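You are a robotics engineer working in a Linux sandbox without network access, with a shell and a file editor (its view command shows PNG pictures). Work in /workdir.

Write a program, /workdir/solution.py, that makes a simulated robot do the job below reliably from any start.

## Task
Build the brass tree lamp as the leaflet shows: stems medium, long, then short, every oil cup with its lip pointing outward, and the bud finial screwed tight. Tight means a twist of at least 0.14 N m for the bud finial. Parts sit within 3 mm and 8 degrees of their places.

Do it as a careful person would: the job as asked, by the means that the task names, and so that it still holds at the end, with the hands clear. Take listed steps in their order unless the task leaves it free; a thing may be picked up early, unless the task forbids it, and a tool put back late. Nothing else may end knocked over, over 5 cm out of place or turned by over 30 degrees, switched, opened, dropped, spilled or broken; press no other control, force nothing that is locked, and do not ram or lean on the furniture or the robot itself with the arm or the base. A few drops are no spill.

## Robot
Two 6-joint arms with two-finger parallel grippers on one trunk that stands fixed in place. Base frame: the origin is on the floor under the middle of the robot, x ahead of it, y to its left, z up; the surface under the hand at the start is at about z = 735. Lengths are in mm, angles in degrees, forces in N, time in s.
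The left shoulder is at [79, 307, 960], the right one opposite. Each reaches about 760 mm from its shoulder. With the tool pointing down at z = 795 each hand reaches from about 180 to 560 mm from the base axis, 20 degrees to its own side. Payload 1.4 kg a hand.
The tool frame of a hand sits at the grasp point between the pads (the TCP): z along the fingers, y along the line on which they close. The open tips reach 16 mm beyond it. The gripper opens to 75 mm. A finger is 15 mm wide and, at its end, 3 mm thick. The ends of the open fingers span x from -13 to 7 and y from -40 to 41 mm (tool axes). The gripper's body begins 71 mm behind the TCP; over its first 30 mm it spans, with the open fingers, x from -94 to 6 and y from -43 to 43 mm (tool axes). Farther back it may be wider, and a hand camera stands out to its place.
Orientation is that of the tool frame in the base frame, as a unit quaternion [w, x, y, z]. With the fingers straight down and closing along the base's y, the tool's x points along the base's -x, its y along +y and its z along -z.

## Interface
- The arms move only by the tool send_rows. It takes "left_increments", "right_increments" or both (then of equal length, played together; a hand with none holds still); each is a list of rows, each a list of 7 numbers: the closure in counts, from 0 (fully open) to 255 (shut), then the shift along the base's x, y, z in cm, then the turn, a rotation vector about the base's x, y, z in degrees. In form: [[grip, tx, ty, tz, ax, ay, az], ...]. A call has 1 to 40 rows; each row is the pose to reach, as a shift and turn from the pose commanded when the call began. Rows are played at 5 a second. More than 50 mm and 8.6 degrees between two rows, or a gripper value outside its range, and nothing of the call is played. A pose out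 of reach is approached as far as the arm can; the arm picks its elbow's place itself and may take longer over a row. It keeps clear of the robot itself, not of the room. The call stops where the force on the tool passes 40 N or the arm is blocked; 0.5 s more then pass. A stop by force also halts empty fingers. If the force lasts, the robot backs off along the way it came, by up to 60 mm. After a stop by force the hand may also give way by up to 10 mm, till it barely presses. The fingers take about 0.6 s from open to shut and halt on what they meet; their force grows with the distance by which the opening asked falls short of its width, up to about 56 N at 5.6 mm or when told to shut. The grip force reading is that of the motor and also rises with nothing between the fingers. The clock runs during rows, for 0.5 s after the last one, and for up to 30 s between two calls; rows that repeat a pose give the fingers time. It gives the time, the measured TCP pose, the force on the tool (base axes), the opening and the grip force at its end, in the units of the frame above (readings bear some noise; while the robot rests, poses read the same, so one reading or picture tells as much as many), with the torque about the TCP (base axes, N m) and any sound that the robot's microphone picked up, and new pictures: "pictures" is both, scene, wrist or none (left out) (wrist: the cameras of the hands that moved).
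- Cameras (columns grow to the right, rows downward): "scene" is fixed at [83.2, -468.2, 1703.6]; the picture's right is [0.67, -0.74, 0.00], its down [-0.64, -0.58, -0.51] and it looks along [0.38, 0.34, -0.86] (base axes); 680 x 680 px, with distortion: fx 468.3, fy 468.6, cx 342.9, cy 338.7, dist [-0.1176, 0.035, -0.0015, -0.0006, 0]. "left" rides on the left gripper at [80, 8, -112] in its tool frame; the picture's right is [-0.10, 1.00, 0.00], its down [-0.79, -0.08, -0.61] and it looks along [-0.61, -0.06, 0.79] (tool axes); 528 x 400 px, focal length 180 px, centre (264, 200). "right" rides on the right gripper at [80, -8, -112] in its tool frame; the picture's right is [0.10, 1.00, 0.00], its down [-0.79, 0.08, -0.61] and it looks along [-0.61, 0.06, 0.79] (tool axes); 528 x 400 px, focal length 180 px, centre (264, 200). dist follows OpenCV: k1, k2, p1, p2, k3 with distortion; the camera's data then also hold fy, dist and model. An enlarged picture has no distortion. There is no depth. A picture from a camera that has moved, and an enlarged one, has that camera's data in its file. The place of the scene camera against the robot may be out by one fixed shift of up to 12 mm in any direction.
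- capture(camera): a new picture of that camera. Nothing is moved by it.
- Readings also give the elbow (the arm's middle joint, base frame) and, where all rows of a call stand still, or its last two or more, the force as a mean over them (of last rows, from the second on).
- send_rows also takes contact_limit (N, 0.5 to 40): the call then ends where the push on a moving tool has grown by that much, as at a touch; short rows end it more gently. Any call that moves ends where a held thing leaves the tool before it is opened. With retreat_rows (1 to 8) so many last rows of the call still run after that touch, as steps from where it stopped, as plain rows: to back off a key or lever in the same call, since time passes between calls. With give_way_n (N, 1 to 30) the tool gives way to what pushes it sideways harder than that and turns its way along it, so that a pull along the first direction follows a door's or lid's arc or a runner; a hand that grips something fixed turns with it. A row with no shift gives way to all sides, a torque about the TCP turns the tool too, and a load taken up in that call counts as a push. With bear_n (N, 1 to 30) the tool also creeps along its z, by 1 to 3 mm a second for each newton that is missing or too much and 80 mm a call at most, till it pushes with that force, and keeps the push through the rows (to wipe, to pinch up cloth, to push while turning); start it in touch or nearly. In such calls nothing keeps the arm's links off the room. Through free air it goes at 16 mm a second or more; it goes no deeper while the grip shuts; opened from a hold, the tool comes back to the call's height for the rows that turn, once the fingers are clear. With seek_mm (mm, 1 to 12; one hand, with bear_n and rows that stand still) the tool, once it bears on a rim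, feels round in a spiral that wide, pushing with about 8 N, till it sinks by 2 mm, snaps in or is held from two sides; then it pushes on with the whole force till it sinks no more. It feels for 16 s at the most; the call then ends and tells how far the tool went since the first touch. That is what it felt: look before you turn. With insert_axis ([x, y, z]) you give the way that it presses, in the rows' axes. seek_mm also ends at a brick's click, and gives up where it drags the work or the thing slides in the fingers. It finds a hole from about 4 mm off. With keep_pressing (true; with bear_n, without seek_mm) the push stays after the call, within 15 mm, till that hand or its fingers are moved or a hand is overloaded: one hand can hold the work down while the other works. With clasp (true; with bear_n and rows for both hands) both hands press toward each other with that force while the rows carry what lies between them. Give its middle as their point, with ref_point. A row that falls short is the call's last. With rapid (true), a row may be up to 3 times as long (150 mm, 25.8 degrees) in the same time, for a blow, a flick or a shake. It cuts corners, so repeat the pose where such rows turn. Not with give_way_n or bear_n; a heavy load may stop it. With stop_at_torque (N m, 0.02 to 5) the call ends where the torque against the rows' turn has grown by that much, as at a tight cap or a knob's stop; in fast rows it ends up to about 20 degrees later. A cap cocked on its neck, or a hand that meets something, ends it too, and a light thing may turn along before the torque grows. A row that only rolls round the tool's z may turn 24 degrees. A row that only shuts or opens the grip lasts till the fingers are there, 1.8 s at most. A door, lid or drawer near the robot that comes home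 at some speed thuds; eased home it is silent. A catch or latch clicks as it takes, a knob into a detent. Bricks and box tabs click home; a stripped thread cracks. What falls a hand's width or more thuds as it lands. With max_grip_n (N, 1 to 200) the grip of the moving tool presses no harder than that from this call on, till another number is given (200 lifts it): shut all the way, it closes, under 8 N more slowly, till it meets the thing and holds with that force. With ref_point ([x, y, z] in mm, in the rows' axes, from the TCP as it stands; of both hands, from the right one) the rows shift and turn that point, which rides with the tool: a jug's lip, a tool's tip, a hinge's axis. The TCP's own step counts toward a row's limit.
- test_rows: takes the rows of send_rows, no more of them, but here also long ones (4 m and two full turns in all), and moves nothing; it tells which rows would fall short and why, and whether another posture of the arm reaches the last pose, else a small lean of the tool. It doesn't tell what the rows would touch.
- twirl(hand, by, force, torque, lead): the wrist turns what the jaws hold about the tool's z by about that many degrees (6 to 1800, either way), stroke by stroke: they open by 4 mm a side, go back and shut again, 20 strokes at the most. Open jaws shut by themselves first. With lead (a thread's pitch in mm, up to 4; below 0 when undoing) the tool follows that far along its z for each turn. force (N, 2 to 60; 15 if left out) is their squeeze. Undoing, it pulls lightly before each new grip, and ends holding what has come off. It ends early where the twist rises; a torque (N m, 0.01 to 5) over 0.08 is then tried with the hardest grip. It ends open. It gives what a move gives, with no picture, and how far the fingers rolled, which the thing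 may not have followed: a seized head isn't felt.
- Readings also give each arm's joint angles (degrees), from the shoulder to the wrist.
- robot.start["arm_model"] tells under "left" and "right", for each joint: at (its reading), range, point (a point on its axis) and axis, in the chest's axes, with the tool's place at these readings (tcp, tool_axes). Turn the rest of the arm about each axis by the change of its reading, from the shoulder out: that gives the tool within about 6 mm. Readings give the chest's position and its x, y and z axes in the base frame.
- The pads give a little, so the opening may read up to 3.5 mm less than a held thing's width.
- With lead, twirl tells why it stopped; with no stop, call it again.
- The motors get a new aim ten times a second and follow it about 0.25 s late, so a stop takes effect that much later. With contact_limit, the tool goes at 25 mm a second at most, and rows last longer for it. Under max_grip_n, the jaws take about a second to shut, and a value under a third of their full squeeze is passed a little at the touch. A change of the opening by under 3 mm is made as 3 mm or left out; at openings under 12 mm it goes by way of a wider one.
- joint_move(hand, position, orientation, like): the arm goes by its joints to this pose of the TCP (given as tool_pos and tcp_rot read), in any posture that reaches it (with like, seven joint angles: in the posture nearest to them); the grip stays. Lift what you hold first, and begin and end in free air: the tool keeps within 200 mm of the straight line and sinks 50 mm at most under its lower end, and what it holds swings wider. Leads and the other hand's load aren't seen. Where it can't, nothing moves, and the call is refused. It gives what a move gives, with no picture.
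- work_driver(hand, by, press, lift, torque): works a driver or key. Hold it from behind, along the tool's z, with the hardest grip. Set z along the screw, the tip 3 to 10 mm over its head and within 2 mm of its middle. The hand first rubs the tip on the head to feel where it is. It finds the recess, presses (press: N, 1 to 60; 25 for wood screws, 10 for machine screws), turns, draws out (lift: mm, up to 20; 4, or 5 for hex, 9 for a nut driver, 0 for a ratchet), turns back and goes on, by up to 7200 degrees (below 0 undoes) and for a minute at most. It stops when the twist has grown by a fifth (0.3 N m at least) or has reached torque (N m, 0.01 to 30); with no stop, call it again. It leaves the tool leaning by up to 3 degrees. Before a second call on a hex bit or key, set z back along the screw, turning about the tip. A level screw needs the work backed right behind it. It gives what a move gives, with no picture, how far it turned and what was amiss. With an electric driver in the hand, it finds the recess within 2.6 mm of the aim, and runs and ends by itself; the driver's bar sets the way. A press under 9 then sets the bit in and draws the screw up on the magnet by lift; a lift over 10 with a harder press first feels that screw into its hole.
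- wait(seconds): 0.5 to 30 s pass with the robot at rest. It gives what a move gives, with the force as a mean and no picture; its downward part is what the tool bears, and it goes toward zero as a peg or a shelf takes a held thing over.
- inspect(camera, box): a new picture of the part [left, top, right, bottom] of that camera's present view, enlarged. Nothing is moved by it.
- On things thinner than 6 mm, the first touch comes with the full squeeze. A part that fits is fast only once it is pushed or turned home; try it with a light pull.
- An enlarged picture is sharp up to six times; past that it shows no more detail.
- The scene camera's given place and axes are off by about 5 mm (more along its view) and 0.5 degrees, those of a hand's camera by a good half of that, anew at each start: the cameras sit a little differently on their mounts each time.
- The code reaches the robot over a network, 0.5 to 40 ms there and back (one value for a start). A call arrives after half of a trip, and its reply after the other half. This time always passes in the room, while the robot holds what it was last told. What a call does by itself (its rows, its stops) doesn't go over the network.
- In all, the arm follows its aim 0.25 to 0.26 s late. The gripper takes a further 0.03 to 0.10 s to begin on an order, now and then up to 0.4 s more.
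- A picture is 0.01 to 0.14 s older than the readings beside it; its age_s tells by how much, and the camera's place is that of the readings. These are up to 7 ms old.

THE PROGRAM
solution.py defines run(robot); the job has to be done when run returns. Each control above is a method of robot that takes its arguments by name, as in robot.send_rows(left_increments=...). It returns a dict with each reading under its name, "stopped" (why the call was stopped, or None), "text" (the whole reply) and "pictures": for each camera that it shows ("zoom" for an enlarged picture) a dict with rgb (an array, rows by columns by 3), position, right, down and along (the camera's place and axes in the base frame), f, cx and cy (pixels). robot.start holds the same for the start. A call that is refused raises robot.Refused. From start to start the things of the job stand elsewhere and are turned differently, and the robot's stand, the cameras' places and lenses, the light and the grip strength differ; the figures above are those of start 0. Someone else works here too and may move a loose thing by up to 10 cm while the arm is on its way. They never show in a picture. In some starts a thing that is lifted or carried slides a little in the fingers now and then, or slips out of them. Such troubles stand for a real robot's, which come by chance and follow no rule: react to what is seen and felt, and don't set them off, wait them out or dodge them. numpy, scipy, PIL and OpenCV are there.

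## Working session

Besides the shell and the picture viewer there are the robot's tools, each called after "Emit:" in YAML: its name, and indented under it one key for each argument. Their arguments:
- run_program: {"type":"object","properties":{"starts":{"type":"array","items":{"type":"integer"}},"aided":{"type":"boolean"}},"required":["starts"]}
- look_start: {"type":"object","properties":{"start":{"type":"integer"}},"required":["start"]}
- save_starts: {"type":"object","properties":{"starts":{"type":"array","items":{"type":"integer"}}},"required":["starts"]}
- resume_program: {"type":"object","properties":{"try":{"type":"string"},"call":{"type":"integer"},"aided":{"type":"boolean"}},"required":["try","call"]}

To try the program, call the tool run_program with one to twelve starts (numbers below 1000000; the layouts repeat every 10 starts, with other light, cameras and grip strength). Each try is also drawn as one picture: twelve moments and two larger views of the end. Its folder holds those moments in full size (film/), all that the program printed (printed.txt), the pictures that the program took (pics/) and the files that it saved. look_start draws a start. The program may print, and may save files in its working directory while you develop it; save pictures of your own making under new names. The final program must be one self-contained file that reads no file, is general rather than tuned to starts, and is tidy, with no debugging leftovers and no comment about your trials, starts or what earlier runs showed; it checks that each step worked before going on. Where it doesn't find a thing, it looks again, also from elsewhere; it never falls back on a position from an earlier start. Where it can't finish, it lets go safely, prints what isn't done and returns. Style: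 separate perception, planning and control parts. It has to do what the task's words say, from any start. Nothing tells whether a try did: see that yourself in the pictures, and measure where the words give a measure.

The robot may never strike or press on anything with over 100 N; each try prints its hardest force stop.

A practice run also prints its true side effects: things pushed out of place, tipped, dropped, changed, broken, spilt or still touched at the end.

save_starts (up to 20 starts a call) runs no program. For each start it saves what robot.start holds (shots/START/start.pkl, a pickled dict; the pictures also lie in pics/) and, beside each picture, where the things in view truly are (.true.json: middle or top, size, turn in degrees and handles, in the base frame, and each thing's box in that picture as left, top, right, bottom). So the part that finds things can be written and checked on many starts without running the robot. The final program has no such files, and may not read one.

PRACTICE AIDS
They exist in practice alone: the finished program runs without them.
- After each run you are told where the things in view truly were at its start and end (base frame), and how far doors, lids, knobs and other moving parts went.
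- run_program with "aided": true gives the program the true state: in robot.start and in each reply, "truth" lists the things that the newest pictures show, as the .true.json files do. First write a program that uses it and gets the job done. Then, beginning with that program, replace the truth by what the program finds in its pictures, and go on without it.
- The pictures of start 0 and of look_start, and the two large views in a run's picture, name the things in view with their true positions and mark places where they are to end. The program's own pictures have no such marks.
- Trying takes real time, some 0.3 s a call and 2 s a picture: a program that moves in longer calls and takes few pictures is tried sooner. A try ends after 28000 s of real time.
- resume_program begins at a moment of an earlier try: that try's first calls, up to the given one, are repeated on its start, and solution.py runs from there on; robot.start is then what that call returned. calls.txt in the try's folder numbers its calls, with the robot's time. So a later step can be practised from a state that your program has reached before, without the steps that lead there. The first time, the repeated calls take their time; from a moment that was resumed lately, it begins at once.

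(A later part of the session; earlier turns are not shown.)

```bash
cd /workdir && cat dev/src/d_planning.py dev/src/e_control.py
```

```text
# ======================================================================================
# Planning: the work place, grasps, moves, views and paths
# ======================================================================================

CLEAR_ENOUGH = 14.0
LEAST_ROOM = -1.0
HOVER_Z = 850.0
STOP_COST = 7.0
GRIP_POINT = np.array([-3.0, 0.0, 7.5])
AROUND = np.arange(0.0, 360.0, 10.0)
LEANS = np.array([8, 16, 24, 32, 39, 45, 51, 54, 57, 60, 66, 74, 82.0])
PITCHES = np.concatenate([np.r_[-90, -LEANS[::-1], 0, LEANS] + half for half in (0, 180)])


class Obstacles:
    """What an arm has to stay clear of: convex solids, and clusters of points on smaller things."""

    def __init__(self, solids, clusters):
        self.solids, self.clusters = solids, clusters
        self.centres = (clusters.max(1) + clusters.min(1)) / 2
        self.radii = norm(clusters - self.centres[:, None]).max(1)

    def clearance(self, shells, enough=CLEAR_ENOUGH):
        """The least distance, up to enough, for each of many postures given as (poses, Shell) pairs."""
        least = np.full(len(shells[0][0]), enough)
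        for poses, shell in shells:
            live = np.flatnonzero(least > -5)
            middles, radius = apply(poses[live], shell.middle[None])[:, 0], shell.radius + enough
            for solid in self.solids:
                rows = live[solid.distance(middles) < radius]
                least[rows] = np.minimum(least[rows], solid.distance(apply(poses[rows], shell.points)).min(1))
            rows, columns = np.nonzero((cdist(middles, self.centres) < radius + self.radii) & (least[live, None] > -5))
            rows = live[rows]
            local = ((self.centres[columns] - poses[rows, :3, 3])[:, None] @ poses[rows, :3, :3])[:, 0]
            for solid in shell.solids:
                near = solid.distance(local) - self.radii[columns] < least[rows]
                frames = poses[rows[near]]
                points = (self.clusters[columns[near]] - frames[:, None, :3, 3]) @ frames[:, :3, :3]
                np.minimum.at(least, rows[near], solid.distance(points).min(1))
        return least

    def blocking(self, eyes, target):
        """How many clusters lie on the line of sight from each eye to the target."""
        rays, offsets = eyes - target, self.centres - target
        along = rays / norm(rays)[:, None] @ offsets.T
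        across = np.sqrt(np.maximum(norm(offsets) ** 2 - along ** 2, 0))
        return ((along > 35) & (along < norm(rays)[:, None]) & (across < self.radii + 8)).sum(1)


class Scene:
    """What is known of the work place."""

    def __init__(self):
        self.work_board = self.parts_board = self.foot = None
        self.loose, self.fitted = [], []
        self.failed_grasps = []

    @property
    def boards(self):
        return [board for board in (self.work_board, self.parts_board) if board is not None]

    @property
    def lamp(self):
        return [self.foot] + self.fitted if self.foot else []

    @property
    def pegs(self):
        return apply(self.work_board.pose, np.c_[PEGS, np.zeros(len(PEGS))])

    @property
    def zone(self):
        """Where loose parts can be."""
        return Convex(apply(self.work_board.pose, box((-260, 235), (-380, 765), (-60, 100))))

    @property
    def leaflet(self):
        return Body([box([122], (-230, 230), (-12, 60))], self.parts_board.pose)

    @property
    def ledges(self):
        """The boards as solids that hide what lies on the table behind them."""
        return [Convex(apply(board.pose, np.vstack([board.pieces[0] - depth * UP for depth in (1.5, 20)])))
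                for board in self.boards]

    def edge_distance(self, point):
        """How far the point lies outside the nearest board; negative over one."""
        return min((np.abs(apply(invert(board.pose), point[None])[0]) - board.pieces[0].max(0))[:2].max()
                   for board in self.boards)

    def support(self, point):
        return BOARD_Z if self.edge_distance(point) < 0 else TABLE_Z

    def furniture(self, floor):
        """Solids for the table (filled up to the floor height), the robot's stand and all round the boards."""
        pieces = [box((-500, 1500), (-1500, 1500), (0, floor)), box((-500, 165), (-700, 700), (0, 900))]
        pieces += [box((-100, 140), (y - 55, y + 55), (0, 1010)) for y in (-300, 300)]
        pieces += [apply(board.pose, np.vstack([board.pieces[0], board.pieces[0] - 50 * UP])) for board in self.boards]
        if self.foot is None:
            pieces.append(box((370, 1500), (-1500, 1500), (0, 1000)))
        else:
            behind = box((232, 900), (-1000, 1500), (-100, 300))
            leaflet = np.vstack([box((116, 300), (330, 770), [-15]), box((215, 300), (330, 770), [290])])
            beside = box((-260, 300), (750, 1200), (-100, 100))
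            pieces += [apply(self.work_board.pose, piece) for piece in (behind, leaflet, beside)]
        return [Convex(piece) for piece in pieces]

    def obstacles(self, without=None, floor=TABLE_Z, others=()):
        clusters = [CUP.clusters[:0], *others]
        clusters += [apply(body.pose, body.kind.clusters) for body in self.lamp + self.loose if body is not without]
        if self.work_board is not None:
            clusters += [clustered(np.vstack([ring(3.5, z, 4) for z in (4, 8, 12)])) + peg for peg in self.pegs]
        return Obstacles(self.furniture(floor), np.concatenate(clusters))

    def finished(self):
        """The scene as it would be with the whole lamp built, and the loose parts still where they are."""
        scene = copy.copy(self)
        scene.fitted = [Body.of(kind, self.seat(kind)) for kind in STACK]
        scene.fitted += [Body.of(CUP, socket) for crown in scene.fitted for socket in sockets_of(crown)]
        return scene

    def on_rod(self, kind):
        return next((body for body in self.fitted if body.kind is kind), None)

    def cups_on(self, crown):
        """The cup in each of the crown's sockets, or None."""
        return [next((cup for cup in self.fitted if cup.kind is CUP and norm(cup.pose[:3, 3] - socket[:3, 3]) < 20), None)
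                for socket in sockets_of(crown)]

    def move_lamp(self, way):
        for body in self.lamp:
            body.pose = shift(way) @ body.pose

    def move_crown(self, crown, rotation):
        """Gives the crown another attitude; its cups go with it."""
        change = make_pose(rotation, crown.pose[:3, 3]) @ invert(crown.pose)
        for body in filter(None, [*self.cups_on(crown), crown]):
            body.pose = change @ body.pose

    def seat(self, kind):
        """Where a part of the stack belongs on the rod."""
        height = COLLAR_HEIGHT + sum(below.height for below in STACK[:STACK.index(kind)])
        return self.foot.pose @ shift(0, 0, height) @ turn("z", CROWN_YAW.get(kind, 0.0))


def sockets_of(crown):
    """The poses of a crown's cups, each with its lip outward."""
    count = crown.kind.folds if crown.kind.reach else 0
    return [crown.pose @ turn("z", 360.0 * k / count) @ shift(crown.kind.reach, 0, SOCKET_FLOOR) for k in range(count)]


class Grasps:
    """All the grasps of one kind of part, as a table of tool poses in the part's frame.

    Rows go round the part's axis. Columns pitch the hand against that axis; the last two take the part by its ends.
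    """

    def __init__(self, kind):
        self.kind = kind
        across = shift(0, 0, kind.grip_height) @ tool_attitude(0.0, PITCHES)
        by_ends = shift(kind.middle) @ tool_attitude(0.0, 90.0) @ turn("z", [90.0, -90.0])
        self.poses = turn("z", AROUND)[:, None] @ np.concatenate([across, by_ends]) @ shift(-GRIP_POINT)
        self.widths = np.tile(np.r_[[kind.grip_width] * len(PITCHES), kind.height, kind.height], (len(AROUND), 1))
        self.openings = np.minimum(self.widths + 15, MAX_OPENING)
        extras = Obstacles([], kind.extra_clusters)
        room = np.min([extras.clearance(hand_shells(self.poses.reshape(-1, 4, 4), openings.ravel()))
                       for openings in (self.openings, self.widths)], 0)
        self.costs = crowding_cost(room).reshape(self.widths.shape) / 2
        self.costs[:, -2:] += 4 if 90 in kind.tilts else np.inf

    def merged(self, costs):
        """Each grasp's least cost among those that the part's symmetry makes equal to it."""
        if self.kind.reversible:
            across = np.roll(costs[:, :-2], len(PITCHES) // 2, 1)
            costs = np.minimum(costs, np.hstack([across, costs[:, :-3:-1]]))
        folds = self.kind.folds or len(AROUND)
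        return np.tile(costs.reshape(folds, -1, costs.shape[1]).min(0), (folds, 1))


def hover_height(pose):
    """The height at which the hand waits over a part at this pose."""
    return max(HOVER_Z, pose[2, 3] + 65)


def grip_z(tools):
    return apply(tools, GRIP_POINT[None])[..., 0, 2]


def raised(tools, height):
    """The tool poses lifted till their grip points are at that height at least."""
    return shift(0.0, 0.0, np.maximum(height - grip_z(tools), 0)) @ tools


def crowding_cost(clearance, least=LEAST_ROOM):
    room = np.maximum(clearance - least, 0)
    return np.where(room > 0, 60 / (room + 2) - 60 / (CLEAR_ENOUGH - least + 2), np.inf)


@functools.cache
def grasps_of(kind):
    return Grasps(kind)


def tool_costs(model, obstacles, tools, openings, heights, least_room=LEAST_ROOM):
    """How awkward each tool pose is, the way up to each of the heights (of the grip point) included."""
    joints = np.array([model.joints_for(raised(tools, height)) for height in (0, *heights)])
    leeway = model.leeway(joints).min(0)
    room = np.where(leeway > least_room + 3, CLEAR_ENOUGH, least_room)
    for level in joints:
        live = room > least_room
        room[live] = np.minimum(room[live], obstacles.clearance(model.shells(level[live], openings[live])))
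    posture = np.nan_to_num((joints[0, :, 4] / 60) ** 2 + (joints[0, :, 5] / 120) ** 2)
    return crowding_cost(room, least_room) + 12 / np.clip(leeway, 0.5, 15) + posture + 8 * np.abs(tools[:, 2, 1])


def grasp_costs(model, obstacles, kind, pose, heights=None, slant=np.eye(4)):
    """The table of costs for holding a part at that pose with each of its grasps."""
    grasps = grasps_of(kind)
    tools = pose @ grasps.poses @ slant
    live = np.isfinite(grasps.costs).any(0) & (np.abs(tools[..., 2, 1]) < 0.55) & (tools[..., 2, 2] < 0.1)
    costs = np.full(live.shape, np.inf)
    costs[live] = tool_costs(model, obstacles, tools[live], grasps.openings[live], heights or [hover_height(pose)])
    return costs


def fitting_costs(model, obstacles, kind, pose, heights):
    """The same for fitting a part. Grasps from which the camera cannot look under it cost more."""
    camera_rise = (pose @ grasps_of(kind).poses)[..., 2, 0]
    blind = 8 * np.maximum(camera_rise, 0) if kind is CUP else 60 * np.maximum(camera_rise + 0.4, 0)
    return 2 * grasp_costs(model, obstacles, kind, pose, heights) + blind


def picking_costs(model, obstacles, part):
    """The same for taking a part, with the table of grasps: where it is hard to get at, they may slant a little."""
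    grasps = grasps_of(part.kind)
    slants, tables = [np.eye(4)], [grasp_costs(model, obstacles, part.kind, part.pose) + grasps.costs]
    if tables[0].min() > 10 and norm(part.middle - model.shoulder[:3, 3]) < 720:
        for twist in box((-5, 0, 5), (-3, 0, 3), (-5, 0, 5)):
            slants.append(nudge(shift(GRIP_POINT), np.r_[twist, 0, 0, 0]) @ shift(-GRIP_POINT))
            costs = grasp_costs(model, obstacles, part.kind, part.pose, slant=slants[-1])
            tables.append(costs + grasps.costs + norm(twist) / 3)
    return np.min(tables, 0), grasps.poses @ np.array(slants)[np.argmin(tables, 0)]


class Move:
    """One arm takes the part with a grasp, and carries it to a stop on the way or, with none, to its goal."""

    def __init__(self, arm, part, grasp, index, cost, stop):
        grasps = grasps_of(part.kind)
        self.arm, self.part, self.grasp, self.cost, self.stop = arm, part, grasp, cost, stop
        self.width, self.opening = grasps.widths[index], grasps.openings[index]


def free_spots(scene, obstacles, kind, arms, margin):
    """Places, well apart, with level room for a part; those handy for all the arms come first."""
    spots = box(np.arange(280, 560, 12.0), np.arange(-700, 300, 12.0), [BOARD_Z])
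    room = (cdist(spots[:, :2], obstacles.centres[:, :2]) - obstacles.radii / 2).min(1) - kind.radius
    reach = cdist(spots[:, :2], [arm.model.shoulder[:2, 3] for arm in arms])
    awkward = (((reach - 390) / 90) ** 2).max(1) - np.minimum(room, 90) / 25
    chosen = []
    for index in np.argsort(awkward):
        spot, edge = spots[index], scene.edge_distance(spots[index])
        level = edge < -margin or edge > kind.radius + 8
        if room[index] > 15 and level and all(norm(spot - other) > 70 for other in chosen):
            chosen.append(spot)
            yield np.r_[spot[:2], scene.support(spot)]


def resting_at(kind, attitude, spot):
    """The pose in which a part, turned like the attitude, rests with its middle over the spot."""
    centred = make_pose(attitude[:3, :3], -attitude[:3, :3] @ kind.middle)
    return shift(spot - UP * apply(centred, kind.corners)[:, 2].min()) @ centred


def nearest_equal(kind, pose, actual):
    """Of the poses that the part's symmetry makes equal to this one, the nearest to the actual pose."""
    equals = kind.equals(pose)
    return equals[np.argmin(norm(twist_between(actual, equals)))]


def upright_stops(scene, obstacles, part, arms):
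    """Stops at which the part stands, as (pose, {arm: table of costs})."""
    kind, merged = part.kind, grasps_of(part.kind).merged
    spots = list(itertools.islice(free_spots(scene, obstacles, kind, arms, 20), 12))
    for spot in spots[:2] + [spot for spot in spots[2:] if spot[2] == BOARD_Z][:2]:
        tables = {arm: grasp_costs(arm.model, obstacles, kind, shift(spot)) for arm in arms}
        for row in range(len(AROUND) // kind.folds if kind.folds else 1):
            yield shift(spot) @ turn("z", AROUND[row]), {arm: merged(np.roll(tables[arm], -row, 0)) for arm in arms}


def lying_stops(scene, obstacles, part, arms):
    """Stops at which the part lies as it does now, but in a better place and direction."""
    kind, merged = part.kind, grasps_of(part.kind).merged
    for spot in itertools.islice(free_spots(scene, obstacles, kind, arms, 40), 1):
        outward = bearing(spot - arms[-1].model.shoulder[:3, 3]) - bearing(part.pose[:3, 2])
        for angle in np.arange(0, 180 if kind.reversible else 360, 45):
            pose = resting_at(kind, turn("z", outward + angle) @ part.pose, spot)
            yield pose, {arm: merged(grasp_costs(arm.model, obstacles, kind, pose)) for arm in arms}


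def plan_move(scene, part, goal_costs, builder, helper, early=False):
    """The first move of the cheapest chain of moves to a goal at which the builder's grasps cost so much.

    early: the part is to wait at a stop that stays within reach when the lamp is built.
    """
    kind, grasps = part.kind, grasps_of(part.kind)
    arms = [builder] if part.middle[1] < scene.parts_board.pose[1, 3] - 330 else [builder, helper]
    picks, holds = {}, {}
    for arm in arms:
        picks[arm], holds[arm] = picking_costs(arm.model, scene.obstacles(part), part)
        tools = part.pose @ holds[arm]
        for failed in scene.failed_grasps:
            alike = (norm(tools[..., :3, :3] - failed[:3, :3]).sum(-1) < 0.9) & (norm((tools - failed)[..., :3, 3]) < 30)
            picks[arm] += 5 * alike
    never = np.full(goal_costs.shape, np.inf)
    to_goal = {builder: grasps.merged(goal_costs), helper: never}
    by_stops = {arm: never for arm in arms}
    next_stop = {arm: np.zeros(goal_costs.shape, int) for arm in arms}
    stops, least = [], min(pick.min() for pick in picks.values()) + goal_costs.min()

    def cheapest():
        moves = []
        for arm in arms:
            for ahead in [by_stops[arm]] + ([] if early else [to_goal[arm]]):
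                costs = picks[arm] + ahead
                index = np.unravel_index(np.argmin(costs), costs.shape)
                if np.isfinite(costs[index]):
                    stop = stops[next_stop[arm][index]][0] if ahead is by_stops[arm] else None
                    moves.append(Move(arm, part, holds[arm][index], index, costs[index], stop))
        return min(moves, key=lambda move: move.cost, default=None)

    for more_stops in (upright_stops, lying_stops)[:2 if tilt_of(part.pose) > 30 else 1]:
        move = cheapest()
        if move is not None and move.cost <= least + STOP_COST * (2 if stops else 1):
            break
        stops += more_stops(scene, (scene.finished() if early else scene).obstacles(part), part, arms)
        for _, (number, (pose, tables)) in itertools.product(range(2), enumerate(stops)):
            rest = min((tables[arm] + grasps.costs + np.minimum(to_goal[arm], by_stops[arm])).min() for arm in arms)
            for arm in arms:
                costs = tables[arm] + rest + STOP_COST * (1 if tilt_of(pose) < 1 else 1.5)
                next_stop[arm][costs < by_stops[arm]] = number
                by_stops[arm] = np.minimum(by_stops[arm], costs)
    return cheapest()


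def best_placing(model, obstacles, poses, in_hand, opening, heights=(HOVER_Z,)):
    """Of several poses for a held part, the one that the arm reaches best; None if it reaches none."""
    tools = poses @ invert(in_hand)
    costs = tool_costs(model, obstacles, tools, np.full(len(tools), opening), heights, least_room=-2.5)
    return poses[np.argmin(costs)] if np.isfinite(costs.min()) else None


def plan_view(model, obstacles, joints, target, azimuth, pitch, distance, roll=None):
    """Joints that show the target in the camera's free field, seen as nearly as may be from that way and distance."""
    grid = np.array(list(itertools.product((0, 15, -15, 30, -30, 50, -50, 75, -75), (0, 10, -10, 20, -20, 35),
                                           (1, 0.8, 1.25, 1.6), (0, 30, -30, 60, -60, 90, -90), (10, 22))))
    side, rise, stretch, spin, aim = grid.T
    rays = tool_attitude(azimuth + side, pitch + rise)
    tools = (shift(target) @ rays @ shift(0.0, 0.0, -distance * stretch) @ turn("z", spin + (roll or 0))
             @ turn("y", aim) @ shift(-model.mount[:3, 3]))
    options = model.joints_for(tools)
    costs = ((side / 25) ** 2 + (rise / 14) ** 2 + (np.log(stretch) / 0.3) ** 2
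             + (spin / (80 if roll is None else 25)) ** 2 + np.nan_to_num(np.abs(options - joints).max(1)) / 100)
    ranked = [i for i in np.argsort(costs) if model.leeway(options[i]) > 4]
    for batch in np.array_split(ranked, len(ranked) // 100 + 1):
        if len(batch):
            room = obstacles.clearance(model.shells(options[batch], MAX_OPENING))
            total = costs[batch] + obstacles.blocking(model.camera(options[batch])[:, :3, 3], target) / 2
            if room.max() >= CLEAR_ENOUGH:
                return options[batch[np.argmin(np.where(room >= CLEAR_ENOUGH, total, np.inf))]]
    return None


def straight_path(model, start, end, step=5.0):
    """Joints along the straight way between two tool poses."""
    twist = twist_between(start, end)
    shares = np.linspace(0, 1, int(max(norm(twist[3:]), 4 * norm(twist[:3])) / step) + 2)
    return model.joints_for(np.array([nudge(start, twist * share) for share in shares]))


def plan_travel(model, obstacles, start, goal, shells, room):
    """A path of joints that keeps that much room, less near its ends; None if there is no way.

    shells(joints) tells the solids of the arm and of what it holds.
    """
    nodes = [start, goal]
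    for end in (start, goal):
        tool = model.tool(end)
        nodes += [model.joints_for(shift(way) @ tool)
                  for way in (50 * UP, 110 * UP, 200 * UP, -60 * tool[:3, 2], -130 * tool[:3, 2])]
        nodes += [np.r_[end[0], lean, elbow, wrist, end[4:] * share]
                  for lean, elbow, wrist in ((-10, 85, 55), (-15, 110, 70), (-25, 80, 45)) for share in (1, 0)]
    nodes = nodes[:2] + [node for node in nodes[2:] if model.leeway(node) > 2]
    ends = model.tool(np.array([start, goal]))[:, :3, 3]
    room_at_ends = obstacles.clearance(shells(np.array([start, goal])), room)

    def is_free(a, b):
        joints = np.linspace(a, b, int(np.abs(a - b).max() / 2) + 2)
        wanted = (room_at_ends + cdist(model.tool(joints)[:, :3, 3], ends) * room / 250).min(1)
        return (obstacles.clearance(shells(joints), room) > np.minimum(wanted, room) - 2).all()

    queue, done = [(0.0, 0.0, [0])], set()
    while queue:
        _, length, route = heapq.heappop(queue)
        last = route[-1]
        if last in done or (last != 0 and not is_free(nodes[route[-2]], nodes[last])):
            continue
        if last == 1:
            return np.array([nodes[i] for i in route])
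        done.add(last)
        for i in set(range(len(nodes))) - done:
            longer = length + np.abs(nodes[i] - nodes[last]).max() + 5
            heapq.heappush(queue, (longer + np.abs(nodes[i] - goal).max(), longer, route + [i]))
    return None


# ======================================================================================
# Control: one arm with its gripper and camera
# ======================================================================================

ROWS_PER_SECOND = 5


class Setback(Exception):
    """A step did not work out; the job looks again and goes on from what it finds."""


def camera_pose(shot):
    axes = np.array([shot["right"], shot["down"], shot["along"]]).T
    return make_pose(Rotation.from_matrix(axes).as_matrix(), shot["position"])


class Arm:
    """Plays paths of joints as rows, works the gripper and takes pictures."""

    def __init__(self, robot, side):
        self.robot, self.side, self.reply = robot, side, robot.start
        self.commanded = self.read_pose
        self.read_mount = invert(self.commanded) @ camera_pose(robot.start["pictures"][side])
        shoulder = np.r_[robot.start["arm_model"][side]["point"][0][:2], robot.start["chest position"][2]]
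        self.model = ArmModel(shoulder, self.read_mount)
        self.closure, self.squeeze = 0.0, 200.0
        self.held = self.in_hand = self.taken_from = None

    def reading(self, name):
        return np.asarray(self.reply[f"{self.side}_{name}"], float)

    @property
    def read_pose(self):
        return make_pose(Rotation.from_quat(np.roll(self.reading("tcp_rot"), -1)).as_matrix(), self.reading("tool_pos"))

    @property
    def joints(self):
        return self.model.read_joints(self.read_pose)

    @property
    def aim(self):
        return self.model.read_joints(self.commanded)

    @property
    def tool(self):
        return self.model.tool(self.joints)

    @property
    def opening(self):
        return float(self.reading("gripper_width"))

    @property
    def load(self):
        """The held part, where it is thought to be."""
        return Body.of(self.held, self.tool @ self.in_hand)

    def shells(self, joints):
        shells = self.model.shells(joints, self.opening)
        return shells + [(shells[0][0] @ self.in_hand, self.held.shell)] if self.held else shells

    @property
    def lag(self):
        """The twist from the aim to the tool. The joints are soft, so it tells of loads and touches."""
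        return twist_between(self.commanded, self.read_pose)

    def play(self, rows_of_joints, **options):
        """Sends one row for each posture; gives why the robot stopped early, or None."""
        poses = self.model.read_pose(np.asarray(rows_of_joints))
        for first in range(0, len(poses), 40):
            batch = poses[first:first + 40]
            twists = twist_between(self.commanded, batch)
            rows = np.c_[np.full(len(twists), self.closure), twists[:, 3:] / 10, twists[:, :3]]
            try:
                self.reply = self.robot.send_rows(**{f"{self.side}_increments": rows.tolist()}, pictures="none",
                                                  max_grip_n=self.squeeze, **options)
            except self.robot.Refused as refusal:
                raise Setback(f"the robot refused a move: {refusal}") from refusal
            stopped = self.reply["stopped"] or ("out of reach" if "out of reach" in self.reply["text"] else None)
            self.commanded = self.read_pose if stopped else batch[-1]
            if self.held and (self.opening < 10 or "left the tool" in (stopped or "")):
                kind, self.held = self.held, None
                raise Setback(f"the {kind.name} slipped out of the fingers")
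            if stopped:
                return stopped
        return None

    def trust_reading(self):
        """With an empty hand in free air, a lag means that the robot aims elsewhere than was reckoned."""
        if not self.held and (norm(self.lag[3:]) > 2.8 or norm(self.lag[:3]) > 0.9):
            self.commanded = nudge(self.commanded, 0.8 * self.lag)

    def follow(self, path, speed=170.0, **options):
        """Moves along a path of joints at that speed (mm/s), easing in and out."""
        dense = np.vstack([np.linspace(a, b, int(np.abs(a - b).max()) + 2) for a, b in zip(path, path[1:])])
        poses = self.model.read_pose(dense)
        steps = twist_between(poses[:-1], poses[1:])
        turns = np.maximum(norm(steps[:, :3]), np.abs(np.diff(dense, axis=0)).max(1) * 0.8)
        effort = np.r_[0, np.cumsum(np.maximum(norm(steps[:, 3:]) * ROWS_PER_SECOND / speed, turns / 7.8) + 1e-9)]
        count = int(effort[-1]) + 2
        pace = np.minimum(np.minimum(np.arange(count) + 0.5, np.arange(count)[::-1] + 0.5), 1.0)
        marks = np.cumsum(pace) / pace.sum() * effort[-1]
        return self.play(np.stack([np.interp(marks, effort, column) for column in dense.T], 1), **options)

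    def aim_at(self, tool, speed, **options):
        """Moves the aim of the tool to a pose in a straight line."""
        path = straight_path(self.model, self.model.tool(self.aim), tool)
        if self.model.leeway(path).min() < min(self.model.leeway(path[0]), 0) - 0.5:
            raise Setback("a pose is out of reach")
        return self.follow(path, speed, **options)

    def slide(self, tool, speed=90.0, **options):
        """Moves the tool to a pose in a straight line; the arm's droop under a load is made up for."""
        droop = twist_between(self.model.tool(self.aim), self.tool) if self.held else np.zeros(6)
        return self.aim_at(nudge(tool, -droop), speed, **options)

    def push(self, way, speed):
        """Moves the aim along a way; gives how far the tool came along it."""
        start = self.tool
        self.aim_at(shift(way) @ self.model.tool(self.aim), speed)
        return (self.tool - start)[:3, 3] @ way / norm(way)

    def relax(self):
        """Hands the load over to what it rests on, so that the hand will not spring up when it opens."""
        self.aim_at(self.tool, 25.0)

    def set_opening(self, opening):
        """The fingers go to this opening during the next move."""
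        self.closure = float(np.clip(255 * (1 - opening / MAX_OPENING), 0, 255))

    def open(self, opening):
        self.set_opening(opening)
        self.held = None
        self.play([self.aim] * 2)

    def shut(self, squeeze):
        self.closure, self.squeeze = 255.0, squeeze
        self.play([self.aim] * 3)

    def shoot(self, window=None):
        """A picture of the whole view or of a window in it, as (rgb, focal length, centre, joints)."""
        if window is None:
            shot = self.robot.capture(camera=self.side)["pictures"][self.side]
        else:
            shot = self.robot.inspect(camera=self.side, box=[int(edge) for edge in window])["pictures"]["zoom"]
        joints = self.model.read_joints(camera_pose(shot) @ invert(self.read_mount))
        return np.asarray(shot["rgb"]), shot["f"], (shot["cx"] - 0.5, shot["cy"] - 0.5), joints
```

```bash
cd /workdir && cat dev/src/f_job.py
```

```text
# ======================================================================================
# The job: looking, handling and building
# ======================================================================================

VIEW_SIZE, VIEW_FOCAL = np.array([528, 400]), 180.0
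CARRY_SQUEEZE = 25.0
TRAVEL_FLOOR = 800.0
HOVER_GAP = 10.0
IN_HAND_SPREAD = (3, 3, 3, 1.5, 1.5, 1.5)


class Workshop:
    """Both arms and the scene: moves the arms through free air and keeps the scene up to date."""

    def __init__(self, robot):
        self.builder, self.helper = Arm(robot, "right"), Arm(robot, "left")
        self.scene = Scene()
        self.last_seen = np.zeros(3)

    def other(self, arm):
        return self.helper if arm is self.builder else self.builder

    @property
    def loads(self):
        return [arm.load for arm in (self.builder, self.helper) if arm.held]

    def brass(self, *but):
        """All the brass that is known, but for these bodies."""
        return [body for body in self.scene.lamp + self.scene.loose if body not in but]

    def missing(self):
        """The kinds of the parts whose places are not known."""
        kinds = list(KIT)
        for body in self.scene.fitted + self.scene.loose + self.loads:
            kinds.remove(body.kind)
        return kinds

    def lose(self, part):
        """Notes that a loose part has to be looked for again."""
        self.scene.loose.remove(part)
        self.last_seen = part.middle

    def other_clusters(self, arm):
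        other = self.other(arm)
        return [clustered(np.vstack([apply(pose, shell.points) for pose, shell in other.shells(other.joints)]), 60.0)]

    def travel(self, arm, goal, beside_other=False):
        """Takes the arm to a posture; the other arm makes way if it has to, unless the arm is to work beside it."""
        if arm.model.leeway(goal) < 0:
            raise Setback(f"a pose is out of the {arm.side} arm's reach")
        for room, parked in ((45.0, False), (30.0, False), (30.0, True), (12.0, True)):
            others = self.other_clusters(arm)
            if not beside_other and (parked or Obstacles([], others[0]).clearance(arm.shells(goal[None]), 60.0)[0] < 60):
                self.park(self.other(arm))
                others = self.other_clusters(arm)
            obstacles = self.scene.obstacles(floor=TRAVEL_FLOOR - room / 2, others=others)
            path = plan_travel(arm.model, obstacles, arm.aim, goal, arm.shells, room)
            if path is not None:
                stopped = arm.follow(path)
                if stopped:
                    raise Setback(f"the {arm.side} arm stopped on its way: {stopped}")
                arm.trust_reading()
                return
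        raise Setback(f"no free way for the {arm.side} arm")

    def park(self, arm):
        goal = np.array([15.0 if arm is self.helper else -25.0, -15, 95, 65, 0, 0])
        if np.abs(arm.aim - goal).max() > 3:
            obstacles = self.scene.obstacles(floor=TRAVEL_FLOOR - 20, others=self.other_clusters(arm))
            for room in (35.0, 12.0):
                path = plan_travel(arm.model, obstacles, arm.aim, goal, arm.shells, room)
                if path is not None:
                    arm.follow(path)
                    return

    def view(self, arm, target, azimuth, pitch, distance, roll=None, beside_other=False):
        """Brings the arm's camera to bear on the target; tells whether it could."""
        others = self.other_clusters(arm) if beside_other else []
        toward = (arm.model.shoulder - self.other(arm).model.shoulder)[:3, 3] / 20
        obstacles = self.scene.obstacles(floor=TRAVEL_FLOOR + 15, others=others + [other + toward for other in others])
        goal = plan_view(arm.model, obstacles, arm.aim, target, azimuth, pitch, distance, roll)
        if goal is not None:
            self.travel(arm, goal, beside_other)
        return goal is not None

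    def picture(self, arm, points=None, spread=FIXED):
        """A picture that frames the points, or of the whole view."""
        window = None
        if points is not None:
            local = apply(invert(arm.model.camera(arm.joints)), points)
            pixels = (VIEW_SIZE / 2 + VIEW_FOCAL * local[:, :2] / np.maximum(local[:, 2:], 20)).clip(0, VIEW_SIZE)
            size = np.round(VIEW_SIZE * np.clip(((np.ptp(pixels, axis=0) + 24) / VIEW_SIZE).max(), 0.25, 0.6))
            corner = np.round((pixels.max(0) + pixels.min(0) - size) / 2).clip(0, VIEW_SIZE - size)
            window = np.r_[corner, corner + size]
        rgb, focal, centre, joints = arm.shoot(window)
        other = self.other(arm)
        screens = [item for item in hand_shells(arm.model.tool(joints), arm.opening) if item[1] is not CAMERA]
        picture = Picture(rgb, focal, centre, Body([], arm.model.camera(joints), spread),
                          screens + other.model.shells(other.joints, other.opening), self.scene.ledges)
        picture.joints = joints
        return picture

    def find_mount(self, arm):
        """Measures where the camera sits against the fingers."""
        best = 0.0
        for y, azimuth in ((-40, 0), (-100, -30), (40, 30)):
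            tool = shift(300, arm.model.shoulder[1, 3] + y, 900) @ tool_attitude(azimuth, -12.0)
            self.travel(arm, arm.model.joints_for(tool))
            rgb, focal, centre, _ = arm.shoot((172, 140, 356, 280))
            picture = Picture(rgb, focal, centre, Body([], arm.read_mount, (0.2, 0.2, 0.2, 3, 3, 3)))
            match = find_mount(picture, arm.opening)
            if match > best:
                best, arm.model.mount = match, picture.eye.pose
            if best > 0.8:
                break

    def learn_posture(self, arm, board=None):
        """Measures where the arm's camera truly is, against the boards and the foot, and refines its model.

        board: one that is to be searched for first, because the model may still be far out.
        """
        picture = self.picture(arm, spread=(2.5,) * 3 + (15,) * 3 if board else (0.6,) * 3 + (4,) * 3)
        if board:
            found = find_board(picture, 2 * board.pieces[0].max(0)[:2], board.pose[1, 3])
            if found is None:
                return False
            picture.eye.pose = board.pose @ invert(found) @ picture.eye.pose
        scene = self.scene
        marks = scene.boards + [Body.of(FOOT, foot.pose, (0, 0, 0, 1.5, 1.5, 0)) for foot in scene.lamp[:1]]
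        fit([picture], marks, (10, 8, 6, 4, 3, 2, 2) if board else (4, 3, 2, 2), scene.fitted + scene.loose + self.loads)
        good = max(mark.match for mark in marks) > 0.55
        if good:
            arm.model.learn(picture.joints, picture.eye.pose, picture.eye.covariance)
        if scene.foot and arm is self.builder and min(marks[0].match, marks[-1].match) > 0.6:
            scene.move_lamp((marks[-1].pose - scene.foot.pose)[:3, 3] / 2)
        return good

    def measure_board(self, arm, size, near_y, eye_spread):
        """Finds a board for the first time."""
        for azimuth, pitch in ((0, 25), (25, 30), (-25, 30), (0, 40)):
            target = np.array([480.0, near_y, BOARD_Z])
            if self.view(arm, target, bearing(target - arm.model.shoulder[:3, 3]) + azimuth, pitch, 430):
                picture = self.picture(arm, spread=eye_spread)
                found = find_board(picture, size, near_y)
                if found is not None:
                    board = board_body(size, found, (0, 0, 4, 20, 20, 0))
                    fit([picture], [board] + self.scene.boards, (12, 10, 8, 6, 4, 3, 2, 2), self.scene.lamp)
                    if board.match > 0.5:
                        return board_body(size, board.pose)
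        raise Setback("a board is not to be seen")

    def calibrate(self, arm, board):
        """Looks at the board from several sides, to learn how far the arm's readings are out."""
        for azimuth, pitch, distance, roll in ((0, 25, 430, 0), (-30, 35, 420, 45), (-25, 50, 380, -30),
                                               (0, 55, 400, 0), (30, 50, 380, 30), (35, 30, 420, -45)):
            if self.view(arm, board.pose[:3, 3], azimuth, pitch, distance, roll):
                self.learn_posture(arm, board)
        if len(arm.model.sightings) < 4:
            raise Setback(f"the {arm.side} camera does not see its board well")

    def find_foot(self):
        """Finds the lamp foot on the work board."""
        scene, arm = self.scene, self.builder
        for azimuth in (0, -30, 30):
            if self.view(arm, scene.work_board.pose[:3, 3], azimuth, 35, 400):
                picture = self.picture(arm)
                foot = Body.of(FOOT, scene.work_board.pose @ shift(0, 50, 0), (0, 0, 0, 20, 20, 0))
                foot.pose = shift(board_shift(picture, foot, 110)) @ foot.pose
                fit([picture], [foot], (6, 4, 3))
                picture = self.picture(arm, foot.points)
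                fit([picture], [foot], (8, 5, 3, 3))
                if foot.match > 0.55:
                    scene.foot = Body.of(FOOT, foot.pose)
                    return
        raise Setback("the lamp foot is not to be seen")

    def get_bearings(self):
        scene, builder, helper = self.scene, self.builder, self.helper
        self.find_mount(builder)
        self.find_mount(helper)
        scene.work_board = self.measure_board(builder, WORK_BOARD, builder.model.shoulder[1, 3], (2, 2, 0.5, 5, 5, 12))
        self.calibrate(builder, scene.work_board)
        self.find_foot()
        self.park(helper)
        scene.parts_board = self.measure_board(builder, PARTS_BOARD, scene.work_board.pose[1, 3] + 560, (0.2,) * 3 + (1.0,) * 3)
        self.calibrate(helper, scene.parts_board)

    def identify(self, pictures):
        """Looks in the pictures for the parts that are missing."""
        scene = self.scene
        scene.loose += find_parts(pictures, self.missing(), self.brass() + self.loads, [scene.leaflet],
                                  scene.support, scene.zone)

    def arm_for(self, point):
        return self.helper if point[1] > self.scene.parts_board.pose[1, 3] - 230 else self.builder

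    def glance(self, point, azimuth, pitch, distance, radius):
        """A picture, if one can be had, of what lies within the radius round a point."""
        arm = self.arm_for(point)
        if not self.view(arm, point, bearing(point - arm.model.shoulder[:3, 3]) + azimuth, pitch, distance):
            return []
        self.learn_posture(arm)
        return [self.picture(arm, ring(radius, 0, 12) + point)]

    def survey(self):
        """Looks over both boards and round them."""
        scene = self.scene
        for board, looks in ((scene.parts_board, [(-30, -90, -15), (-30, 70, 20), (-120, 0, 0)]),
                             (scene.work_board, [(-70, 60, -10), (-50, -130, 20), (70, -150, -15), (100, -20, -25), (90, 110, 20)])):
            self.identify([picture for x, y, azimuth in looks
                           for picture in self.glance((board.pose @ shift(x, y, 0))[:3, 3], azimuth, 22, 340, 150)])

    def examine(self, point, radius):
        """Looks afresh, from two sides, at what lies round a point."""
        pictures = [picture for azimuth in (-35, 35) for picture in self.glance(point, azimuth, 28, 190 + radius, radius)]
        self.forget_absent(pictures)
        self.identify(pictures)

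    def forget_absent(self, pictures):
        """Drops the loose parts that the pictures show not to be in their places."""
        for part in list(self.scene.loose):
            others = self.brass(part) + self.loads
            views = [picture for picture in pictures if picture.clear_view(part, others) > 0.7]
            if views and max(measured(view, part, 8, resting_spread(part.pose), others).match for view in views) < 0.45:
                self.scene.loose.remove(part)

    def search(self):
        """Looks where a part was last seen, then farther and farther off, till no part is missing."""
        near = self.last_seen
        spots = apply(self.scene.work_board.pose, box((-110, 90), np.arange(-200, 700, 170), [0]))
        for spot in [np.r_[near[:2], BOARD_Z]] + sorted(spots, key=lambda spot: norm(spot - near)):
            if self.missing():
                self.examine(spot, 150)
```

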